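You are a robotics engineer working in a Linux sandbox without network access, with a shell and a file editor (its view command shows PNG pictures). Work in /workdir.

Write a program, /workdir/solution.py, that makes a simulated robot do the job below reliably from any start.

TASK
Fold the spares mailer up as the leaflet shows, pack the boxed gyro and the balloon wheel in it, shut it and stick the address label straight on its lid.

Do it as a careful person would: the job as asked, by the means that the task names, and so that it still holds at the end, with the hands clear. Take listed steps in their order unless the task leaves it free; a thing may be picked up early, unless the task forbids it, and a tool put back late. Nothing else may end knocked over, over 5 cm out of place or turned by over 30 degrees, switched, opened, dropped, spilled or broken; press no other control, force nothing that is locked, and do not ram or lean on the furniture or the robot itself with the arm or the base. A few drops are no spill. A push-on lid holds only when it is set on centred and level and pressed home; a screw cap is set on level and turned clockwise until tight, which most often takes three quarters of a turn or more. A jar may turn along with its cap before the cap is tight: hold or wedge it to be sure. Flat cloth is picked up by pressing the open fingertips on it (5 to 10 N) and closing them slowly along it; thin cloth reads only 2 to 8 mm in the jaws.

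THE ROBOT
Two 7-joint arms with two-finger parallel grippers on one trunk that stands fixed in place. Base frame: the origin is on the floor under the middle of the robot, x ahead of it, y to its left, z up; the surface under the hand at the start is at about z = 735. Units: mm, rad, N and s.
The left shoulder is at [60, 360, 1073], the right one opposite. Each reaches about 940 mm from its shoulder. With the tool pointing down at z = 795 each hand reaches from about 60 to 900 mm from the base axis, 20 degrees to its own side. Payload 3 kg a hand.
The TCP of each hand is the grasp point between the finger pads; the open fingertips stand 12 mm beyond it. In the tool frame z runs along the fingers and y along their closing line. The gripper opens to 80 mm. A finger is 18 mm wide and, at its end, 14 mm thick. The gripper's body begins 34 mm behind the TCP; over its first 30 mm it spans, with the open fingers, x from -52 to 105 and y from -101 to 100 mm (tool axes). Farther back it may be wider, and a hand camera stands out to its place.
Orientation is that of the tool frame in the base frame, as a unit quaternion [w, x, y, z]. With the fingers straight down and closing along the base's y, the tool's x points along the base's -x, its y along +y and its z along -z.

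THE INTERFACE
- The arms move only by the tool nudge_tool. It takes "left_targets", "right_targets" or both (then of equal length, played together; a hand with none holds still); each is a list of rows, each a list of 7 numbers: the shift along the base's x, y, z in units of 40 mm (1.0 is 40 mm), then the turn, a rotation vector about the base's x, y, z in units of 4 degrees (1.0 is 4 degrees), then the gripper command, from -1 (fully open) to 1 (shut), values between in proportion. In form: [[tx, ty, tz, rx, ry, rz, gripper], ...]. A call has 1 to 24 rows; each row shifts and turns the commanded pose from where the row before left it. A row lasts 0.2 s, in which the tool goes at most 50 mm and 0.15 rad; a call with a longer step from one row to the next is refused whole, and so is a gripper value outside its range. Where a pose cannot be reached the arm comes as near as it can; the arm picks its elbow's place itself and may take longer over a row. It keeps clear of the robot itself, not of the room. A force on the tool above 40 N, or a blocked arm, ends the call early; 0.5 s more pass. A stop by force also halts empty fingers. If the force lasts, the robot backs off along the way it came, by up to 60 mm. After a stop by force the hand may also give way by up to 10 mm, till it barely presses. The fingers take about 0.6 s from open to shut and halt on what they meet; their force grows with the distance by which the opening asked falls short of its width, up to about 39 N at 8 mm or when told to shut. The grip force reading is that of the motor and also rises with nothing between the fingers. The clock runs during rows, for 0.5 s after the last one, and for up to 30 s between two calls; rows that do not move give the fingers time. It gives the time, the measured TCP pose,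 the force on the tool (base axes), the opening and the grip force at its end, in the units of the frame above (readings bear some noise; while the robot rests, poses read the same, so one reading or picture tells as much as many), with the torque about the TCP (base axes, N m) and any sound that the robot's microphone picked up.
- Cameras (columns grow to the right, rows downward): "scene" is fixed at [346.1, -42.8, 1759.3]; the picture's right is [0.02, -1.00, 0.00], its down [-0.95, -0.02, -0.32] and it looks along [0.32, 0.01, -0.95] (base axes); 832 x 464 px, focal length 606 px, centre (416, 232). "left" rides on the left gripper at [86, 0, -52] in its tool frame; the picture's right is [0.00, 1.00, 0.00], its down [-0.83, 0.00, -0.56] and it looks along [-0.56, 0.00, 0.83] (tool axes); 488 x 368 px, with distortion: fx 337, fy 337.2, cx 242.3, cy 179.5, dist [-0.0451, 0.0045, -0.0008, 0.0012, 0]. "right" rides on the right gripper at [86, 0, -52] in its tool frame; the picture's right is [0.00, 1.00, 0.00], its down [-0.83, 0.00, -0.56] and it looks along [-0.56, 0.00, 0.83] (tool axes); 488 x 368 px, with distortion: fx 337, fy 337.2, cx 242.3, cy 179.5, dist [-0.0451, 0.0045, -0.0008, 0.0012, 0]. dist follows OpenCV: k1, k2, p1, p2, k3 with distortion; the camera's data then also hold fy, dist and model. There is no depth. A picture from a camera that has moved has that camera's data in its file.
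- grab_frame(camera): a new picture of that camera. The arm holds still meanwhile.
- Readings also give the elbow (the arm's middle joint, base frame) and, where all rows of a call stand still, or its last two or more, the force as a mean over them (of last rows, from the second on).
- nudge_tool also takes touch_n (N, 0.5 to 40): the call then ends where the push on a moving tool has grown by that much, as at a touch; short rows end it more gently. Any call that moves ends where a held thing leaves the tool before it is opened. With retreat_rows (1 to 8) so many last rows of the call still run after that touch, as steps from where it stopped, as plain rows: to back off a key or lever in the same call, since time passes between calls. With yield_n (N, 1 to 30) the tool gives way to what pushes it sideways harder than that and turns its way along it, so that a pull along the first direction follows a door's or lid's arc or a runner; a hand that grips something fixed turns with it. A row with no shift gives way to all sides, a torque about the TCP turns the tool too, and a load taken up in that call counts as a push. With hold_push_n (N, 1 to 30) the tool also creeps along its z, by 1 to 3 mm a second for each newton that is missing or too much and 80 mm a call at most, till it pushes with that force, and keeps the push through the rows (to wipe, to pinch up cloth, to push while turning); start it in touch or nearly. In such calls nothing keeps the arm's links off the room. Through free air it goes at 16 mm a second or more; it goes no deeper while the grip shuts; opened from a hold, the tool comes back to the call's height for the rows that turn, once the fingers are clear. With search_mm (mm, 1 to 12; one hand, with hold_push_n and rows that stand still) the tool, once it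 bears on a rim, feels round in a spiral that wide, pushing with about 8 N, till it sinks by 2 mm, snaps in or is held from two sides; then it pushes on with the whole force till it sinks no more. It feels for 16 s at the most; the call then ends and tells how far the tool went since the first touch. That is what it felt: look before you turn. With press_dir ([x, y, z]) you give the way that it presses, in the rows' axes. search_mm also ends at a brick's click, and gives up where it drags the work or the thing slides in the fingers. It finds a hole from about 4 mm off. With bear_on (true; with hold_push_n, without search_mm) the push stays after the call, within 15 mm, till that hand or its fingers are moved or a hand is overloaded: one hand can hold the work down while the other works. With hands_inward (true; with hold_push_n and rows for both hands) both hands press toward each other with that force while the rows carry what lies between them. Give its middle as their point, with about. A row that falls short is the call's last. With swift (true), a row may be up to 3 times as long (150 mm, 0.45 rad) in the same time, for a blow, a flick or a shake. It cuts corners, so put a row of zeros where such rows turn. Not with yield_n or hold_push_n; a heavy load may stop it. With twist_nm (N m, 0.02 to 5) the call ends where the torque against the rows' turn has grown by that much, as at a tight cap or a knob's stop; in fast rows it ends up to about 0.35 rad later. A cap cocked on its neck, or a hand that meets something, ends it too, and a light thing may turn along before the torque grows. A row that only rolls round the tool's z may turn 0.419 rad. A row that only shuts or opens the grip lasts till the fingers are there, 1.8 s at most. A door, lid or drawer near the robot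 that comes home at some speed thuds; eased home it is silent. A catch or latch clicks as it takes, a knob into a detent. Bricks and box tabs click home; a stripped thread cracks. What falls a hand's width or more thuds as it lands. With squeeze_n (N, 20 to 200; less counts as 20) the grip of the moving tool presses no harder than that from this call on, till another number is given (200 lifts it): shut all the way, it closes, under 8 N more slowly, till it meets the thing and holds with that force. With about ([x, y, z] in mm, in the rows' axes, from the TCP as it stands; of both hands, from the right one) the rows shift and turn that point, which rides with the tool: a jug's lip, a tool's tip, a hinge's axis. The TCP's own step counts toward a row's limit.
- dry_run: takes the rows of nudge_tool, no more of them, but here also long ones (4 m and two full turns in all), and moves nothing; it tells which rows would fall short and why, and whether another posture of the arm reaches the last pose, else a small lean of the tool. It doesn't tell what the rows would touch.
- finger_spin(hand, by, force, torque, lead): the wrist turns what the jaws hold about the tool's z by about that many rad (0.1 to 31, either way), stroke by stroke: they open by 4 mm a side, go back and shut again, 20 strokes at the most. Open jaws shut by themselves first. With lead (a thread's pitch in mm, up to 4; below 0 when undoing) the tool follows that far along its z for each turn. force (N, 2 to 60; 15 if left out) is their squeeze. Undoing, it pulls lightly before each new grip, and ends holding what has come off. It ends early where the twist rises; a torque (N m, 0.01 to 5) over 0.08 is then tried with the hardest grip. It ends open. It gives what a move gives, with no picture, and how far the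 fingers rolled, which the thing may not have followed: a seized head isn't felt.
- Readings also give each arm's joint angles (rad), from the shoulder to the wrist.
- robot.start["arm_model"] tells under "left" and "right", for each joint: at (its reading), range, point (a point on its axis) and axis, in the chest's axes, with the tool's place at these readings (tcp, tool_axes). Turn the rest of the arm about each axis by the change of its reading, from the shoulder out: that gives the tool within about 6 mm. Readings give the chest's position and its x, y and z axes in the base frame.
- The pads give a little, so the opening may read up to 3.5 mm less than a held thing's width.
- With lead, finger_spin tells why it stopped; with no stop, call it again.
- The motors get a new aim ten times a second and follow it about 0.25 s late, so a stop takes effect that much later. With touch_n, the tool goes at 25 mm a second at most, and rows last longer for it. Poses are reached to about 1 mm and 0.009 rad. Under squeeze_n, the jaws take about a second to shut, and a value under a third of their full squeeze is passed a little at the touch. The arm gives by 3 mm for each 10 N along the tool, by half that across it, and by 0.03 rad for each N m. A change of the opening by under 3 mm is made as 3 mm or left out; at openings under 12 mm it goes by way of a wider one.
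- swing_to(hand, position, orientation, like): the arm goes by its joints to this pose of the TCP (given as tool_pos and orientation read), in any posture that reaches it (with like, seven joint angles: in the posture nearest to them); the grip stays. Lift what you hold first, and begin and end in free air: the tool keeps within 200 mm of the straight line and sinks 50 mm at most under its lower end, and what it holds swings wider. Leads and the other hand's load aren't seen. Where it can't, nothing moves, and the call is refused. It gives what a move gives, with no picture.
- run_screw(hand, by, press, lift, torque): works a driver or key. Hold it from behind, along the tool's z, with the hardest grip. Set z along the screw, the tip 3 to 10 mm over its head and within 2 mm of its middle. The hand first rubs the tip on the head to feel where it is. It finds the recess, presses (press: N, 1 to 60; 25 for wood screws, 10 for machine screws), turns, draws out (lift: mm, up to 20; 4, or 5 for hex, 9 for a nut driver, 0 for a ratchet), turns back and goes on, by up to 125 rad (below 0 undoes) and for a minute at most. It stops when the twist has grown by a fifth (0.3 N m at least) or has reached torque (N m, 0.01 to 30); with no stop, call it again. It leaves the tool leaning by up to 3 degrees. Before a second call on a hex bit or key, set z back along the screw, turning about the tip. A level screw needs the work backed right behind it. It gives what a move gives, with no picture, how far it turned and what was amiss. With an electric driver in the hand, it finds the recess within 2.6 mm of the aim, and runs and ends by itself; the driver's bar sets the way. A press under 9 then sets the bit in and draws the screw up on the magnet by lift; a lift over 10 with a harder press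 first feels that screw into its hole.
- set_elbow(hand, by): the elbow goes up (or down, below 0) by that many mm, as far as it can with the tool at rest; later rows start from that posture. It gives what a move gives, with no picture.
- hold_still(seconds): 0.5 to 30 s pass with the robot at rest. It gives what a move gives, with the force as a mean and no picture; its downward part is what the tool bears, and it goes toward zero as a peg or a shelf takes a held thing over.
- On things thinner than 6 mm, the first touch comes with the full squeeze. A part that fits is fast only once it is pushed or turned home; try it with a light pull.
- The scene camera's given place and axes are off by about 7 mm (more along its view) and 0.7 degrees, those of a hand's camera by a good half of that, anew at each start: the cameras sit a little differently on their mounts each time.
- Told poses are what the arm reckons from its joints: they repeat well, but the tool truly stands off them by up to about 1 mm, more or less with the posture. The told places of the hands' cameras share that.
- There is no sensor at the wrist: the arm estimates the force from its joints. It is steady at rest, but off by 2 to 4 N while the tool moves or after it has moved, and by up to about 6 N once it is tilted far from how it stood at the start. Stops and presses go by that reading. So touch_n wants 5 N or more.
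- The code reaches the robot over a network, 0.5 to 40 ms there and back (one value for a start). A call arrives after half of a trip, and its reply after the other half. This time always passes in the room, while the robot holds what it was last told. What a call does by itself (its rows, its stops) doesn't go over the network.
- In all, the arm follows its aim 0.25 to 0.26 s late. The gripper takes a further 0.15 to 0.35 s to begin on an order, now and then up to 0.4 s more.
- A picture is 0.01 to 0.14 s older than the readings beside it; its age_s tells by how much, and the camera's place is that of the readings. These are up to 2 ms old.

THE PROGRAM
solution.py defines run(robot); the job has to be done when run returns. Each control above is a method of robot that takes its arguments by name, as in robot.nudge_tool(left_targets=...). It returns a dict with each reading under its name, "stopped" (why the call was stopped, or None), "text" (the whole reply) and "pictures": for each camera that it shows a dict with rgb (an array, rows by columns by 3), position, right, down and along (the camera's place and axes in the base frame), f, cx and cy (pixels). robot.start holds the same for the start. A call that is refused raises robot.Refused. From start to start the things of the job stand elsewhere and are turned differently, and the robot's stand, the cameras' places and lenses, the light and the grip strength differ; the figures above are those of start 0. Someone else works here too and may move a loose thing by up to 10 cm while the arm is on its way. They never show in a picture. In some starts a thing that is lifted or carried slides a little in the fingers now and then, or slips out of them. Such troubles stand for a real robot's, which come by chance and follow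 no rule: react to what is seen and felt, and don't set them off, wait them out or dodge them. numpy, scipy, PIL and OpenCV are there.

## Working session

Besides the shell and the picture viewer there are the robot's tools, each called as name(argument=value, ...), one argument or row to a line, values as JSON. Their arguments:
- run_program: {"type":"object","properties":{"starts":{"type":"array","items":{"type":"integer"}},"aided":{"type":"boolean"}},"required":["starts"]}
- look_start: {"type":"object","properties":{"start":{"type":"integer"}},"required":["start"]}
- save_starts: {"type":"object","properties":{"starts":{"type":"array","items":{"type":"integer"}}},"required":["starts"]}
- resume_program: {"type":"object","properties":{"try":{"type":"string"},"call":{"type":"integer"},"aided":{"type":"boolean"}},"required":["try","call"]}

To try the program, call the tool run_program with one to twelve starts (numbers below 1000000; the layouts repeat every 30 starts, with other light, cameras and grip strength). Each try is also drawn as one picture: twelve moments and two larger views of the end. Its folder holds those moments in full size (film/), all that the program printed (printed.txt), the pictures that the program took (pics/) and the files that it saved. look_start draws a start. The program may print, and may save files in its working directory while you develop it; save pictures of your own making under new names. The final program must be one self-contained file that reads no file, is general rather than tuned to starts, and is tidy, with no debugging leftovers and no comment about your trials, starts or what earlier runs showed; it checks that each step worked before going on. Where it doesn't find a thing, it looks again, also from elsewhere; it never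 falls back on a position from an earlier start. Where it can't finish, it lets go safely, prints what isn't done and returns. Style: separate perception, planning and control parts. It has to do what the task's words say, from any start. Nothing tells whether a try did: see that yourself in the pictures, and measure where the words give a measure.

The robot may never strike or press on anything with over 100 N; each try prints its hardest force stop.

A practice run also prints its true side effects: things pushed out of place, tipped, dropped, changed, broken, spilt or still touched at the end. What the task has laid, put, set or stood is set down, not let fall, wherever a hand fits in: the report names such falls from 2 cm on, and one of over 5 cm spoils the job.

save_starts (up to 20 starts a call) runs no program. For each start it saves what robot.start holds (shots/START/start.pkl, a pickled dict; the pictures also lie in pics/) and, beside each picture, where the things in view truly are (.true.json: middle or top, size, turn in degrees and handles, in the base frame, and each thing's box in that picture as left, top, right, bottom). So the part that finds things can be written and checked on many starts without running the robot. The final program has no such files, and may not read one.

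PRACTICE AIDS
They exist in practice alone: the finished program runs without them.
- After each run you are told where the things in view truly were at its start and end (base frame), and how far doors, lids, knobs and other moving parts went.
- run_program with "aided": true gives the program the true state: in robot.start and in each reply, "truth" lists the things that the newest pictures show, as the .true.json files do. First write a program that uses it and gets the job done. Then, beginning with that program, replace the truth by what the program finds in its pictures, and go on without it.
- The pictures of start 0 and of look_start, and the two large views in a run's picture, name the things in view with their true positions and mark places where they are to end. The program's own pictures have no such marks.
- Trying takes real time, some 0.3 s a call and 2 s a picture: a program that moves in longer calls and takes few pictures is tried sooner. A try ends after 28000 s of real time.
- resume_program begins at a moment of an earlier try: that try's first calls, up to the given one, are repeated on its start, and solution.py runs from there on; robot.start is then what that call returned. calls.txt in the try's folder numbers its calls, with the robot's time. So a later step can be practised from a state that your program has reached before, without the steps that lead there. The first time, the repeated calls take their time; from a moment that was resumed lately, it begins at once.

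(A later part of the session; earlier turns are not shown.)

```bash
cd /workdir; cat dev/lib3.py
```

```text
def lock(A,M,h):
    W=lambda z,g,v=94.5:pose(M,h,(0,v,z),0,0,0,g)
    via(A,h,W(24,22,90),step=2); via(A,h,W(24,0,93),W(24,0)); st(A,'pinch')
    v=SIDE[h]*(M.R.T@(A.meas(h)[0]-M.c))[1]
    K=lambda z,out:pose(M,h,(0,v,z),0,0,out,36,(0,-13,-34))
    via(A,h,W(24,36),W(24,36),W(24,36),K(68,15),step=10); via(A,h,K(54,15),K(54,-13),step=1.7,turn=1.5); st(A,'swept')
    via(A,h,K(54,-1),K(49,-1),step=1.7,turn=3); st(A,'home')
    via(A,h,W(25,36),W(70,60)); st(A,'up')
def pack(A,M,name,v,tip,width):
    h='left'; t=T0[name]; psi=0
    if name=='boxed gyro': psi=(-t['yaw']+45)%180-45
    G=Frame(t['centre'],0); P=lambda z,g:pose(G,h,(0,0,z),psi,0,0,g)
    via(A,h,P(110,80),P(30,80)); via(A,h,P(tip,80),step=12); via(A,h,P(tip,0),squeeze_n=20); hold(A,.5); print(name,A.last[h+'_gripper_width'],A.last[h+'_finger_force'])
    Q=lambda z,g=0:pose(M,h,(1,v,z),0,0,0,g)
    via(A,h,P(110,0),pose(M,h,(-10,170,110),0,0,0,0),Q(100),Q(40),step=30); via(A,h,Q(15.5),step=5); st(A,'down %.1f'%A.last[h+'_gripper_width'])
    via(A,h,Q(15.5,width+9)); via(A,h,Q(100,width+9),pose(M,h,(-10,170,110),0,0,0,80)); print(things(A.last).get(name))
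class Tilted:
    def __init__(s,M,alpha): s.c=M.P(56.5,0,57.5); s.R=M.R@Ry(alpha-90)
    def P(s,*p): return s.c+s.R@np.array(p,float)
def tuck_grip(M,h,alpha,g,up=0,v=40): return pose(M,h,(56.5-110*cosd(alpha),v,57.5+110*sind(alpha)+22+up),90,0,0,g)
def wing_at(L,h,w,dv=0,dd=0):
    r=np.interp(w,(0,45,80,100,170),(35,35,44,33,30)); k=np.interp(w,(80,100),(14,0))
    d=r*sind(w)-1.5*cosd(w)+dd; g=66 if w<=100 else 2*d-3
    return pose(L,h,(-d,87+r*cosd(w)+1.5*sind(w)+dv,np.interp(w,(30,110),(72,56))),90,0,np.interp(w,(20,110),(48,66)),g,(-9,-g/2-k,12))
def wing_grip(L,h,g,v=57): return pose(L,h,(-1.5,v,56),90,0,66,g,(-9,0,12))
def fold_wing(A,L,h):
    via(A,h,wing_at(L,h,0,45,-22),wing_at(L,h,0,0,-22),step=30); st(A,'behind')
    via(A,h,*[wing_at(L,h,w) for w in (0,15,30,45,60,80,100)],step=14); st(A,'w100')
    via(A,h,*[wing_at(L,h,w) for w in (110,120,130,140,150,160)],step=8); st(A,'w160')
    via(A,h,wing_grip(L,h,0),squeeze_n=200); st(A,'pinched %.1f'%A.last[h+'_gripper_width'])
def leave_wing(A,L,h):
    via(A,h,*[wing_at(L,h,w) for w in (160,145,130,115,100)],wing_at(L,h,100,25),step=8); st(A,'left wing')
def tuck_at(M,h,alpha,t,r=35,g=70,lean=0):
    a=alpha-t; k=np.interp(a,(-10,10),(0,14))
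    apex=np.array([56.5-110*cosd(alpha),57.5+110*sind(alpha)])
    c=apex+r*np.array([-cosd(a),sind(a)])+1.5*np.array([sind(a),cosd(a)])
    return pose(M,h,(c[0],25,c[1]),90,lean,0,g,(0,-g/2-k,12))
def v_grip(M,h,alpha,t,r,lean=0,slack=0):
    a=alpha-t; apex=np.array([56.5-110*cosd(alpha),57.5+110*sind(alpha)])
    c=apex+r*np.array([-cosd(a),sind(a)])+1.5*np.array([sind(a),cosd(a)])
    n=np.array([sind(alpha),cosd(alpha)]); e=np.array([cosd(lean),-sind(lean)])
    g=((apex-c)@n+1.5)/(e@n)+slack
    return pose(M,h,(c[0],25,c[1]),90,lean,0,g,(0,-g/2,12))
def side_press(M,h,depth): return pose(M,h,(0,99.5-depth*0.27,59.5-depth),90,0,38,70,(-2,0,12))
def swing(A,h,P,like=None):
    kw=dict(like=like) if like else {}
    A.last=A.r.swing_to(hand=h,position=[float(x) for x in P[0]],orientation=m2q(P[1]),**kw); A.sync(h); print('swing',h,A.last[h+'_elbow'],A.last[h+'_joint angles'],A.last['clock'],A.last['stopped'],A.p[h]-P[0])
def turned(M,at,yaw):
    F=Frame((0,0),0); F.c=M.P(*at); F.R=M.R@Rz(yaw); return F
def label_hold(M,depth,yaw=-25,out=48): return pose(turned(M,(21,-8,60),yaw),'left',(0,-0.3*depth,-depth),90,0,out,0,(9,0,12))
```

```bash
cd /workdir; for r in 027 034 045 046 050 051 052 053 054 055 056 058; do d=$(ls -d runs/${r}* | head -1); echo "== $d"; awk '/^def run\(/{f=1} f' $d/solution.py; done
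```

```text
== runs/027_start0
def run(robot):
    A=Arms(robot); M=mframe(robot.start)
    back='right'; front='left'
    try:
        p1(A,M,back,front)
        tipdown(A,M,back,front); robot.grab_frame(camera='scene'); hold(A,0.5); M=mframe(A.last); st(A,'flat')
        overfold(A,M,back,front); M=mframe(A.last)
        swap1(A,M,back,front); st(A,'swap')
        base_hold(A,M,back); fold_f(A,M,front); M=mframe(A.last); robot.grab_frame(camera='scene')
        ears(A,M,front)
    except RuntimeError as e: st(A,'ERR')
== runs/034_start0
def run(robot):
    A=Arms(robot); M=mframe(robot.start)
    back='right'; front='left'
    try:
        overfold(A,M,back,front); M=mframe(A.last)
        swap1(A,M,back,front); st(A,'swap')
        base_hold(A,M,back); pinch_f(A,M,front); M=mframe(A.last)
        via(A,back,pose(M,back,(0,140,90),-12,0,0,80),pose(M,back,(0,220,120),45,0,10,50)); st(A,'up'); M=mframe(A.last)
        ears(A,M,back); M=mframe(A.last)
        raise_wall(A,M,back); roll_wall(A,M,back)
    except RuntimeError as e: st(A,'ERR')
== runs/045_start0
def run(robot):
    A=Arms(robot); M=mframe(robot.start)
    N='right'; F='left'; A.g[F]=0
    try:
        lock(A,M,N)
        take_f(A,M,N); leave_f(A,M,F)
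        M.c=M.P(0,-22,0); via(A,N,fgrip(M,N,30.5,0,68),step=8); via(A,N,fgrip(M,N,26,0,68),step=1.7); st(A,'moved'); M=mframe(A.last)
        ears(A,M,F); nudge_b(A,M,F)
        raise_wall(A,M,F); roll_wall(A,M,F)
        robot.grab_frame(camera=F)
    except RuntimeError as e: st(A,'ERR')
== runs/046_start0
def run(robot):
    A=Arms(robot); M=mframe(robot.start)
    N='right'; F='left'; A.g[F]=0
    try:
        via(A,N,pose(M,N,(-10,170,170),0,0,0,40)); elbow_out(A,N)
        take_f(A,M,N); el(A); leave_f(A,M,F); via(A,F,pose(M,F,(-20,200,150),90,0,0,80)); elbow_out(A,F,90)
        M.c=M.P(0,-22,0); via(A,N,fgrip(M,N,30.5,0,68),step=8); via(A,N,fgrip(M,N,26,0,68),step=1.7); st(A,'moved'); M=mframe(A.last)
        ears(A,M,F); el(A); nudge_b(A,M,F)
        raise_wall(A,M,F); el(A); roll_wall(A,M,F); el(A)
        robot.grab_frame(camera=F)
    except RuntimeError as e: st(A,'ERR')
== runs/050_start0
def run(robot):
    A=Arms(robot); M=Frame((593,-22),-4)
    N='right'; h='left'; A.g[N]=0; A.g[h]=32
    try:
        lock(A,M,h)
        robot.grab_frame(camera=h)
    except RuntimeError as e: st(A,'ERR')
== runs/051_start0
def run(robot):
    A=Arms(robot); M=Frame((593,-22),-4)
    N='right'; h='left'; A.g[N]=0; A.g[h]=36
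    W=lambda z,g,v=94.5:pose(M,h,(0,v,z),0,0,0,g)
    Z=lambda t:print('%s w%.1f z%.1f'%(t,A.last[h+'_gripper_width'],A.last[h+'_tool_pos'][2]-12-748.5),angs(A,h+' outer wall',h+' wall top',h+' inner wall'),fs(A),A.last[h+'_moment'])
    K=lambda z,out:pose(M,h,(0,95.73,z),0,0,out,36,(0,-13,-34))
    A.p[h],A.R[h],_=K(54,-5)
    try:
        for o in (-6.5,-8,-9.5,-11,-12.5,-14,-16):
            via(A,h,K(54,o),turn=1.5); Z('o%d'%o)
        via(A,h,K(54,-2),turn=2); Z('back')
        via(A,h,K(49,-1),step=1.7); Z('home')
        via(A,h,W(25,36),W(70,60)); st(A,'up')
    except RuntimeError as e: st(A,'ERR')
== runs/052_start0
def run(robot):
    A=Arms(robot); M=Frame((593,-20.5),-4)
    N='right'; F='left'; A.g[N]=0
    try:
        via(A,N,fgrip(M,N,30,40,68)); via(A,N,fgrip(M,N,90,40,68),pose(M,N,(-50,260,200),90,0,0,80)); st(A,'left F'); M=mframe(A.last)
        via(A,F,pose(M,F,(-10,170,110),0,0,0,80))
        pack(A,M,'boxed gyro',-36,5.5,45); pack(A,M,'balloon wheel',36,3.5,52); st(A,'packed'); M=mframe(A.last)
        robot.grab_frame(camera='scene')
        H2=N; H1=F; al=95; L=Tilted(M,al)
        duo(A,{H1:[pose(M,H1,(30,230,150),45,0,20,66),wing_at(L,H1,0,60,-22)],H2:[pose(M,H2,(30,150,250),90,0,0,80),tuck_grip(M,H2,113,80,50)]})
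        via(A,H2,tuck_grip(M,H2,113,80),step=20); via(A,H2,tuck_grip(M,H2,113,0),squeeze_n=200); st(A,'tuck %.1f'%A.last[H2+'_gripper_width'])
        via(A,H2,*[tuck_grip(M,H2,a,0) for a in (107,101,al)],step=8); st(A,'upright'); el(A)
        fold_wing(A,L,H1); el(A)
        robot.grab_frame(camera='scene')
    except RuntimeError as e: st(A,'ERR')
== runs/053_start0
def run(robot):
    A=Arms(robot); M=Frame((592,-20.5),-4)
    H2='right'; H1='left'; A.g[H1]=A.g[H2]=0; al=95; L=Tilted(M,al)
    try:
        via(A,H2,tuck_grip(M,H2,al,60)); via(A,H1,shift(wing_grip(L,H1,0),L,H1,(0,0,-6)),step=2); st(A,'down')
        via(A,H2,tuck_grip(M,H2,al,60,50),pose(M,H2,(70,170,235),90,0,20,66),wing_at(L,H2,0,65,-22)); el(A)
        fold_wing(A,L,H2); hold(A,5); leave_wing(A,L,H2)
        via(A,H2,wing_at(L,H2,100,70),pose(M,H2,(75,150,240),90,0,15,70),shift(tuck_at(M,H2,al,0),M,H2,(15,40,45)),shift(tuck_at(M,H2,al,0),M,H2,(15,0,0))); st(A,'behind tuck'); el(A)
        via(A,H2,*[tuck_at(M,H2,al,t) for t in (0,20,40,60,75,90,105,112)],step=12); st(A,'t112')
        via(A,H2,*[v_grip(M,H2,al,112,35,0,s) for s in (30,22,14,6,2)],step=6); st(A,'V')
        leave_wing(A,L,H1)
        via(A,H1,wing_at(L,H1,100,45),side_press(M,H1,-35),side_press(M,H1,-8),step=25); via(A,H1,side_press(M,H1,9),step=1.8); st(A,'side'); el(A)
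        for a,r,ln in ((85,35,-2),(75,35,-5),(65,35,-10),(55,35,-15),(47,35,-18),(40,35,-20),(34,34,-21),(29,33,-22),(25,30,-22),(21,27,-22)):
            via(A,H2,v_grip(M,H2,a,112,r,ln),step=8); st(A,'a%d'%a)
        robot.grab_frame(camera=H2)
    except RuntimeError as e: st(A,'ERR')
== runs/054_start0
def run(robot):
    A=Arms(robot); M=Frame((597.3,-25),-1)
    H2='right'; H1='left'; A.g[H1]=70; A.g[H2]=37
    try:
        for a,t,r,ln in ((85,110,35,-2),(65,110,35,-10),(47,112,35,-18),(40,114,35,-20),(34,116,34,-21),(29,116,33,-22),(25,116,30,-22),(21,114,27,-22)):
            via(A,H2,v_grip(M,H2,a,t,r,ln),step=8); st(A,'a%d'%a)
        def lid_at(a,s,ln,g): return pose(M,H2,(56.5-s*cosd(a)+1.5*sind(a),25,57.5+s*sind(a)+1.5*cosd(a)),90,ln,0,g,(0,g/2,12))
        via(A,H2,lid_at(21,76,-15,70),step=6); st(A,'open')
        for a in (15,10,5,0,-3):
            via(A,H2,lid_at(a,76,-5,76),step=3); st(A,'a%d'%a)
        hold(A,3); via(A,H2,lid_at(10,76,-5,76),lid_at(30,76,-5,76),step=5); st(A,'released'); hold(A,3); st(A,'rest')
        via(A,H1,side_press(M,H1,-40),step=10); via(A,H2,pose(M,H2,(0,150,200),90,0,0,80)); st(A,'free')
        robot.grab_frame(camera=H2)
    except RuntimeError as e: st(A,'ERR')
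== runs/055_start0
def run(robot):
    A=Arms(robot); M=Frame((589,-28),-5); G=Frame((707,-350),0); h='right'
    Lp=lambda u,z,g,back=-45:pose(G,h,(u,0,z),90,back,0,g)
    try:
        via(A,'left',pose(M,'left',(0,200,200),90,0,0,80))
        via(A,h,pose(G,h,(-90,-60,220),90,-10,0,32))
        swing(A,h,Lp(-85,130,32),[-0.4,0.8,1.06,2.3,-2.26,1.04,0.65])
        via(A,h,Lp(-65,73.5,32)); robot.grab_frame(camera=h)
        via(A,h,Lp(-31,73.5,32),step=8); robot.grab_frame(camera=h); st(A,'at')
        via(A,h,Lp(-31,73.5,0),squeeze_n=200); st(A,'pinch %.1f'%A.last[h+'_gripper_width']); robot.grab_frame(camera=h)
        for s in (0,15,30,45,60,72):
            via(A,h,Lp(-21+s-(s+10)*cosd(52),73.5+(s+10)*sind(52),0),step=5); st(A,'s%d'%s); print(things(A.last).get('address label'))
            if s in (30,72): robot.grab_frame(camera=h)
        via(A,h,Lp(-20,190,0),step=10); st(A,'up'); print(things(robot.grab_frame(camera=h)).get('address label'))
        via(A,h,pose(M,h,(-20,20,170),90,-45,0,0),step=20); st(A,'over');  el(A)
        print(things(robot.grab_frame(camera=h)).get('address label'))
        via(A,'left',pose(M,'left',(0,110,160),90,0,15,80));robot.grab_frame(camera='left'); robot.grab_frame(camera='scene')
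    except RuntimeError as e: st(A,'ERR')
== runs/056_start0
def run(robot):
    A=Arms(robot); M=Frame((589,-28),-5); h='right'; A.g[h]=0
    Z=60
    Lp=lambda u,z,g,back=-45:pose(M,h,(u,20,z),90,back,0,g)
    def lab(t):
        l=things(A.last).get('address label'); print(t,l and (M.R.T@(np.array(l['centre'])-M.c),l['yaw']+95,l['tilt'],l['foot_top_z']),fs(A),things(A.last)['spares mailer']['centre'])
    try:
        via(A,h,Lp(-4,Z+70,0),step=20); lab('above')
        via(A,h,Lp(-4,Z+59,0),step=3); lab('touch'); robot.grab_frame(camera=h)
        for s in (10,20,30,40,50,58):
            via(A,h,Lp(45-s-(78-s)*cosd(47),Z+(78-s)*sind(47),0),step=3); lab('s%d'%s)
        robot.grab_frame(camera=h); hold(A,1)
        u,z=45-58-20*cosd(47),Z+20*sind(47)
        via(A,h,Lp(u+4,z+4,12)); lab('open'); robot.grab_frame(camera=h)
        via(A,h,Lp(u-2,z+10,12),step=2); lab('back1'); robot.grab_frame(camera=h)
        via(A,h,Lp(u-12,z+14,12),step=2); lab('back2'); robot.grab_frame(camera=h)
        via(A,h,Lp(u-30,z+20,12),step=3); lab('back3'); robot.grab_frame(camera=h)
    except RuntimeError as e: st(A,'ERR')
== runs/058_start0
def run(robot):
    A=Arms(robot); M=Frame((588,-28),-5); h='right'; A.g[h]=0
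    Z=60
    Lp=lambda u,z,g,back=-45:pose(M,h,(u,20,z),90,back,0,g)
    H=lambda d:label_hold(M,d,-45,45)
    def lab(t):
        l=things(A.last).get('address label'); print(t,l and (M.R.T@(np.array(l['centre'])-M.c),l['yaw']+95,l['tilt'],l['foot_top_z']),fs(A),things(A.last).get('spares mailer',{}).get('centre'),ang(A,'lid'))
    try:
        via(A,'left',shift(H(0),M,'left',(50,60,90)),shift(H(0),M,'left',(15,15,25)),H(-6),step=25); via(A,'left',H(7),step=1.8); lab('held'); el(A)
        robot.grab_frame(camera=h)
        u,z=45-58-20*cosd(47),Z+20*sind(47)
        via(A,h,Lp(u+4,z+4,12)); lab('open')
        via(A,h,Lp(u-3,z+3,12),step=2); lab('back1'); robot.grab_frame(camera=h)
        via(A,h,Lp(u-10,z+3,12),step=2); lab('back2'); robot.grab_frame(camera=h)
        via(A,h,Lp(u-20,z+3,12),step=2); lab('back3'); robot.grab_frame(camera=h)
        via(A,h,Lp(u-40,z+8,12),step=3); lab('back4'); robot.grab_frame(camera=h)
        via(A,h,Lp(u-60,z+60,30),step=13); lab('away'); robot.grab_frame(camera=h)
    except RuntimeError as e: st(A,'ERR')
```

```bash
cd /workdir; ls runs | tr '\n' ' '; echo; cat dev/t7.py; cat shots/0/pics/000_scene.true.json | head -c 3000; ls shots/0/pics; nproc
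```

```text
002_start1 005_start0 006_start4 007_start0 008_start4 009_start4 010_start4 011_start4 012_start4 013_start4 014_start4 015_start4 016_start4 017_start4 018_start4 019_start4 020_start4 021_start4 022_start4 023_start4 024_start0 025_start0 026_start0 027_start0 028_start0 029_start0 030_start0 031_start0 032_start0 033_start0 034_start0 035_start0 036_start0 037_start0 038_start0 039_start0 040_start0 041_start0 042_start0 043_start0 044_start0 045_start0 046_start0 047_start0 048_start0 049_start0 050_start0 051_start0 052_start0 053_start0 054_start0 055_start0 056_start0 057_start0 058_start0 059_start1 059_start19 059_start22 059_start28 059_start4 059_start9 
from pt import *
for s,t in ((19,(565,95.7,-0.4)),(9,(572,80,0)),(22,(576,-51,-4))):
    P=[p for p in sorted(glob.glob(f'/workdir/runs/059_start{s}/pics/*.png')) if 'scene' not in p]
    st=dict(x=t[0],y=t[1],yaw=t[2])
    for h in ('left','right'):
        for p in [p for p in P if h in p]:
            m=mounts0(); v=view(p,m)
            try:
                f=Fit(MAILER,st,dict(x=.01),[v],20,(h,)); f=Fit(MAILER,st,dict(x=.01),[v],6,(h,))
            except Exception as e: print(e); continue
            # world displacement of the board point on the optical axis and of the tcp
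            F0=Frame(v.eye,v.axes); F1=v.frame(); d=(750-F1.origin[2])/F1.axes[2,2]; q=F1.point([0,0,d]); tcp=np.array([0,42.3,91.3])
            print(s,p[-13:-4],m[h],'sup %.2f n%d'%(f.support(),len(f.names)),'board pt',q-F0.point([0,0,d]),'tcp',F1.point(tcp)-F0.point(tcp))
        m=mounts0(); V=[view(p,m) for p in P if h in p]; f=Fit(MAILER,st,dict(x=20,y=20,yaw=5),V,20,(h,))
        print('  alone',h,np.array([f.state[k] for k in('x','y','yaw')])-t,m[h],'sup %.2f rms %.2f'%(f.support(),np.sqrt(np.mean(f.offsets[f.matched]**2))))
{"time_s": 0.0, "things": [{"name": "spares mailer", "centre": [619.0, -6.0, 748.0], "size": [196.0, 113.0, 3.0], "yaw": -90.0, "tilt": 0, "foot_top_z": [747.0, 750.0], "box": [337, 240, 454, 305]}, {"name": "boxed gyro", "centre": [763.0, 316.0, 755.0], "size": [75.0, 45.0, 17.0], "yaw": 56.0, "tilt": 0, "foot_top_z": [747.0, 764.0], "box": [189, 168, 240, 212]}, {"name": "spares mailer inside", "top": [623.0, -6.0, 750.0], "size": [152.0, 86.0], "yaw": -90.0}, {"name": "balloon wheel", "centre": [590.0, 272.0, 755.0], "size": [52.0, 52.0, 17.0], "yaw": -167.0, "tilt": 0, "foot_top_z": [747.0, 764.0], "box": [213, 270, 246, 301]}, {"name": "address label", "centre": [707.0, -350.0, 822.0], "size": [66.0, 90.0, 0.0], "yaw": -90.0, "tilt": 0, "foot_top_z": [821.0, 823.0], "box": [595, 184, 630, 236]}, {"name": "spares mailer right front ear", "centre": [535.0, -126.0, 748.0], "handles": [[539.0, -146.0, 748.0]], "moves": "turns", "axis": [-1.0, -0.01, 0.0], "pivot": [533.0, -102.0, 748.0], "now": -0.0, "shut_open": [90.0, 0.0]}, {"name": "spares mailer right wall top", "centre": [620.0, -166.0, 748.0], "moves": "turns", "axis": [-1.0, -0.01, 0.0], "pivot": [620.0, -162.0, 748.0], "now": -0.0, "shut_open": [90.0, 0.0]}, {"name": "spares mailer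 right outer wall", "centre": [620.0, -134.0, 748.0], "moves": "turns", "axis": [-1.0, -0.01, 0.0], "pivot": [619.0, -104.0, 748.0], "now": 0.0, "shut_open": [90.0, 0.0], "box": [454, 266, 462, 273]}, {"name": "spares mailer right inner wall", "centre": [620.0, -198.0, 748.0], "handles": [[620.0, -218.0, 748.0]], "moves": "turns", "axis": [-1.0, -0.01, 0.0], "pivot": [620.0, -169.0, 748.0], "now": -0.0, "shut_open": [90.0, 0.0]}, {"name": "spares mailer right back ear", "centre": [704.0, -125.0, 748.0], "handles": [[700.0, -145.0, 748.0]], "moves": "turns", "axis": [-1.0, -0.01, 0.0], "pivot": [706.0, -100.0, 748.0], "now": 0.0, "shut_open": [90.0, 0.0], "box": [451, 210, 480, 221]}, {"name": "spares mailer front wall", "centre": [533.0, -7.0, 748.0], "moves": "turns", "axis": [-0.01, 1.0, 0.0], "pivot": [562.0, -6.0, 748.0], "now": 0.0, "shut_open": [90.0, 0.0], "box": [336, 304, 443, 340]}, {"name": "spares mailer back wall", "centre": [704.0, -5.0, 748.0], "moves": "turns", "axis": [0.01, -1.0, 0.0], "pivot": [675.0, -6.0, 748.0], "now": -0.0, "shut_open": [90.0, 0.0], "box": [341, 208, 451, 240]}, {"name": "spares mailer left inner wall", "centre": [617.0, 186.0, 748.0], "handles": [[617.0, 206.0, 748.0]], "moves": "turns", "axis": [1.0, 0.01, 0.0], "pivot": [617.0, 157.0, 748.0], "now": -0.0, "shut_open": [90.0, 0.0], "box": [263, 241, 302, 303]}, {"name": "black project board", "centre": [702.0, -5.0, 741.0], "size": [900.0, 400.0, 12.0], "yaw": -90.0, "tilt": 0, "foot_top_z": [735.0, 747.0], "box": [130, 124, 669, 342]}, {"name": "spares mailer left front ear", "centre": [533.0, 113.0, 748.0], "handles": [[537.0, 133.0, 748.0]], "moves": "turns", "axis": [1.0, 0.01, 0.0], "pivot": [532.0, 88.0, 748.0], 000_left.json
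000_left.png
000_left.true.json
000_right.json
000_right.png
000_right.true.json
000_scene.json
000_scene.png
000_scene.true.json
2
```

View /workdir/start0/pics/000_scene.png

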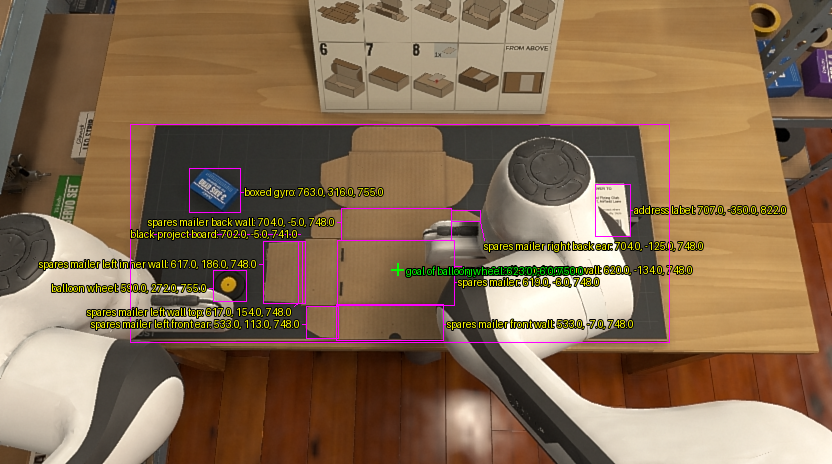

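```bash
cd /workdir; cat > dev/lay.py <<'E'
import json,glob,numpy as np
def load(s):
    T={}
    for f in glob.glob(f'/workdir/shots/{s}/pics/*.true.json'):
        for t in json.load(open(f))['things']: T.setdefault(t['name'],t)
    return T
if __name__=='__main__':
  names=set()
  for s in range(30):
    T=load(s); names|=set(n for n in T if 'spares' not in n)
    m=T.get('spares mailer'); b=T['black project board']
    g=lambda n:(T[n]['centre'][:2],T[n].get('yaw')) if n in T else None
    c=np.array(b['centre'][:2])
    r=lambda n:('%4.0f %4.0f %4.0f'%(*(np.array(T[n]['centre'][:2])-c+[83,0]),T[n]['yaw']+90)) if n in T else '      -       '
    print(s,'board',b['centre'][:2],b['yaw'],'| m',r('spares mailer'),'| g',r('boxed gyro'),'| w',r('balloon wheel'),'| l',r('address label'))
  print(names)
E
python3 dev/lay.py; cat runs/059_start1/solution.py | awk '/^def run\(/{f=1} f'; ls runs/059_start1/pics | head -50; cat dev/cam.py
```

```text
0 board [702.0, -5.0] -90.0 | m    0   -1    0 | g  144  321  146 | w  -29  277  -77 | l   88 -345    0
def run(robot):
    A=Arms(robot); M=mframe(robot.start); M=Frame(M.c[:2],0); W=Frame((565,0),0)
    def shots():
        hold(A,0.5)
        for h in HANDS: robot.grab_frame(camera=h)
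        st(A,'shot'); el(A)
    try:
        duo(A,{h:[pose(W,h,(-10,190,380),0,15,0,80)] for h in HANDS}); shots(); robot.grab_frame(camera='scene')
        duo(A,{h:[pose(M,h,(10,320,260),0,10,0,80)] for h in HANDS}); shots()
        duo(A,{h:[pose(M,h,(-10,140,260),0,15,0,80)] for h in HANDS}); shots()
        duo(A,{h:[pose(M,h,(70,190,260),90,0,-15,80)] for h in HANDS}); shots()
        duo(A,{h:[pose(M,h,(-20,190,170),40,0,0,80)] for h in HANDS}); shots()
    except RuntimeError as e: st(A,'ERR')
000_left.json
000_left.png
000_right.json
000_right.png
000_scene.json
000_scene.png
003_left.json
003_left.png
004_right.json
004_right.png
005_scene.json
005_scene.png
008_left.json
008_left.png
009_right.json
009_right.png
013_left.json
013_left.png
014_right.json
014_right.png
017_left.json
017_left.png
018_right.json
018_right.png
022_left.json
022_left.png
023_right.json
023_right.png
import numpy as np, cv2
def project(c,P):
    d=np.asarray(P,float)-c['position']
    z=d@c['along'];x=d@c['right']/z;y=d@c['down']/z
    if c.get('dist') is not None:
        k1,k2,p1,p2,k3=c['dist'];r2=np.minimum(x*x+y*y,2.5);k=1+k1*r2+k2*r2**2+k3*r2**3
        x,y=x*k+2*p1*x*y+p2*(r2+2*x*x),y*k+p1*(r2+2*y*y)+2*p2*x*y
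    u=np.stack([c['cx']+c['f']*x,c['cy']+c.get('fy',c['f'])*y],-1)
    u[z<1]=-1e4
    return u
def rectify(c,x0,x1,y0,y1,z,s):
    X,Y=np.meshgrid(np.arange(x1,x0,-1/s),np.arange(y1,y0,-1/s),indexing='ij')
    u=project(c,np.stack([X,Y,X*0+z],-1)).astype(np.float32)
    return cv2.remap(c['rgb'],u[...,0],u[...,1],cv2.INTER_CUBIC)
import json,glob
def load(png):
    j=json.load(open(png[:-4]+'.json')); j=j.get('camera',j) if isinstance(j.get('camera'),dict) else j
    c={k:(np.array(v,float) if k in('position','right','down','along') else v) for k,v in j.items()}
    c['rgb']=cv2.imread(png)[...,::-1].copy(); return cTraceback (most recent call last):
  File "/workdir/dev/lay.py", line 11, in <module>
    m=T.get('spares mailer'); b=T['black project board']
                                ~^^^^^^^^^^^^^^^^^^^^^^^
KeyError: 'black project board'
```

```bash
cd /workdir; cat > dev/lay.py <<'E'
import json,glob,numpy as np
def load(s):
    T={}
    for f in glob.glob(f'/workdir/shots/{s}/pics/*.true.json'):
        for t in json.load(open(f))['things']: T.setdefault(t['name'],t)
    return T
if __name__=='__main__':
  for s in range(30):
    T=load(s); b=[t for n,t in T.items() if 'board' in n or ' mat' in n]
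    ks=[n for n in T if 'mailer ' not in n]
    out=[]
    for n in sorted(ks):
        t=T[n]; out.append('%s %d,%d,%d'%(n,*t['centre'][:2],t.get('yaw',0)+90))
    print(s,' | '.join(out))
E
python3 dev/lay.py
```

```text
0 address label 707,-350,0 | balloon wheel 590,272,-77 | black project board 702,-5,0 | boxed gyro 763,316,146 | spares mailer 619,-6,0
1 address label 649,-402,-1 | balloon wheel 540,221,185 | boxed gyro 718,227,175 | label feeder 687,-403,-1 | spares mailer 572,-71,13
2 address label 650,-368,-1 | balloon wheel 539,233,176 | boxed gyro 705,305,-19 | label feeder 688,-368,-1 | spares mailer 567,-22,-1
3 address label 648,-490,-1 | balloon wheel 554,188,86 | boxed gyro 694,160,7 | spares mailer 567,-144,-1
4 address label 658,-465,0 | balloon wheel 607,246,-11 | black project board 655,-120,0 | boxed gyro 691,137,-13 | label feeder 696,-465,0 | spares mailer 572,-120,0
5 address label 653,-319,0 | balloon wheel 541,395,-87 | boxed gyro 691,300,144 | label feeder 691,-319,0 | spares mailer 569,26,0
6 address label 658,-465,0 | balloon wheel 517,231,-87 | black project board 655,-120,0 | boxed gyro 692,196,127 | spares mailer 572,-120,0
7 address label 649,-459,0 | balloon wheel 552,171,35 | boxed gyro 707,183,15 | spares mailer 561,-114,0
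8 address label 659,-391,0 | balloon wheel 619,309,106 | boxed gyro 716,206,-23 | label feeder 697,-391,0 | spares mailer 573,-46,0
9 address label 658,-265,0 | balloon wheel 667,334,234 | boxed gyro 706,459,167 | label feeder 696,-265,0 | spares mailer 572,80,0
10 address label 653,-366,0 | balloon wheel 678,359,97 | boxed gyro 717,258,-45 | label feeder 691,-366,0 | spares mailer 569,-21,0
11 address label 655,-396,1 | balloon wheel 573,301,73 | boxed gyro 722,215,234 | spares mailer 565,-52,1
12 address label 649,-418,0 | balloon wheel 502,265,122 | boxed gyro 698,294,-82 | label feeder 687,-418,0 | spares mailer 561,-74,0
13 address label 656,-400,0 | balloon wheel 681,299,46 | boxed gyro 726,163,97 | label feeder 694,-399,0 | spares mailer 567,-55,0
14 address label 648,-397,0 | balloon wheel 675,346,224 | boxed gyro 714,243,74 | label feeder 686,-397,0 | spares mailer 565,-51,0
15 address label 705,-355,0 | balloon wheel 542,259,-40 | boxed gyro 742,265,137 | label feeder 743,-355,0 | spares mailer 616,-11,0
16 address label 650,-422,0 | balloon wheel 528,226,0 | boxed gyro 711,216,104 | label feeder 688,-421,0 | spares mailer 563,-77,0
17 address label 649,-316,0 | balloon wheel 582,404,207 | boxed gyro 693,280,175 | label feeder 687,-316,0 | spares mailer 561,28,0
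18 address label 700,-326,1 | balloon wheel 584,296,173 | boxed gyro 754,418,-58 | label feeder 738,-326,1 | spares mailer 610,18,1
19 address label 650,-250,0 | balloon wheel 533,445,132 | black project board 648,95,0 | boxed gyro 705,483,119 | label feeder 688,-250,0 | spares mailer 565,96,0
20 address label 649,-375,0 | balloon wheel 490,275,145 | boxed gyro 714,261,-6 | label feeder 687,-375,0 | spares mailer 563,-30,0
21 address label 658,-415,0 | balloon wheel 592,328,235 | boxed gyro 693,286,110 | spares mailer 572,-70,0
22 address label 652,-355,1 | balloon wheel 593,257,-27 | boxed gyro 706,244,-74 | label feeder 690,-354,1 | spares mailer 576,-51,-4
23 address label 653,-385,0 | balloon wheel 627,290,121 | boxed gyro 720,360,239 | label feeder 691,-385,0 | spares mailer 569,-39,0
24 address label 654,-314,1 | balloon wheel 476,295,-61 | boxed gyro 723,332,2 | spares mailer 563,30,1
25 address label 654,-314,1 | balloon wheel 565,404,250 | black project board 647,31,1 | boxed gyro 721,379,153 | label feeder 692,-314,1 | spares mailer 564,30,1
26 address label 658,-289,0 | balloon wheel 552,371,176 | black project board 653,56,0 | boxed gyro 723,313,82 | spares mailer 570,56,0
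27 address label 658,-315,0 | balloon wheel 570,380,131 | boxed gyro 695,292,228 | label feeder 696,-315,0 | spares mailer 572,30,0
28 address label 651,-350,0 | balloon wheel 552,315,66 | boxed gyro 716,345,8 | label feeder 689,-350,0 | spares mailer 565,-5,0
29 address label 658,-365,0 | balloon wheel 489,256,228 | boxed gyro 718,321,-34 | label feeder 696,-365,0 | spares mailer 572,-20,0
```

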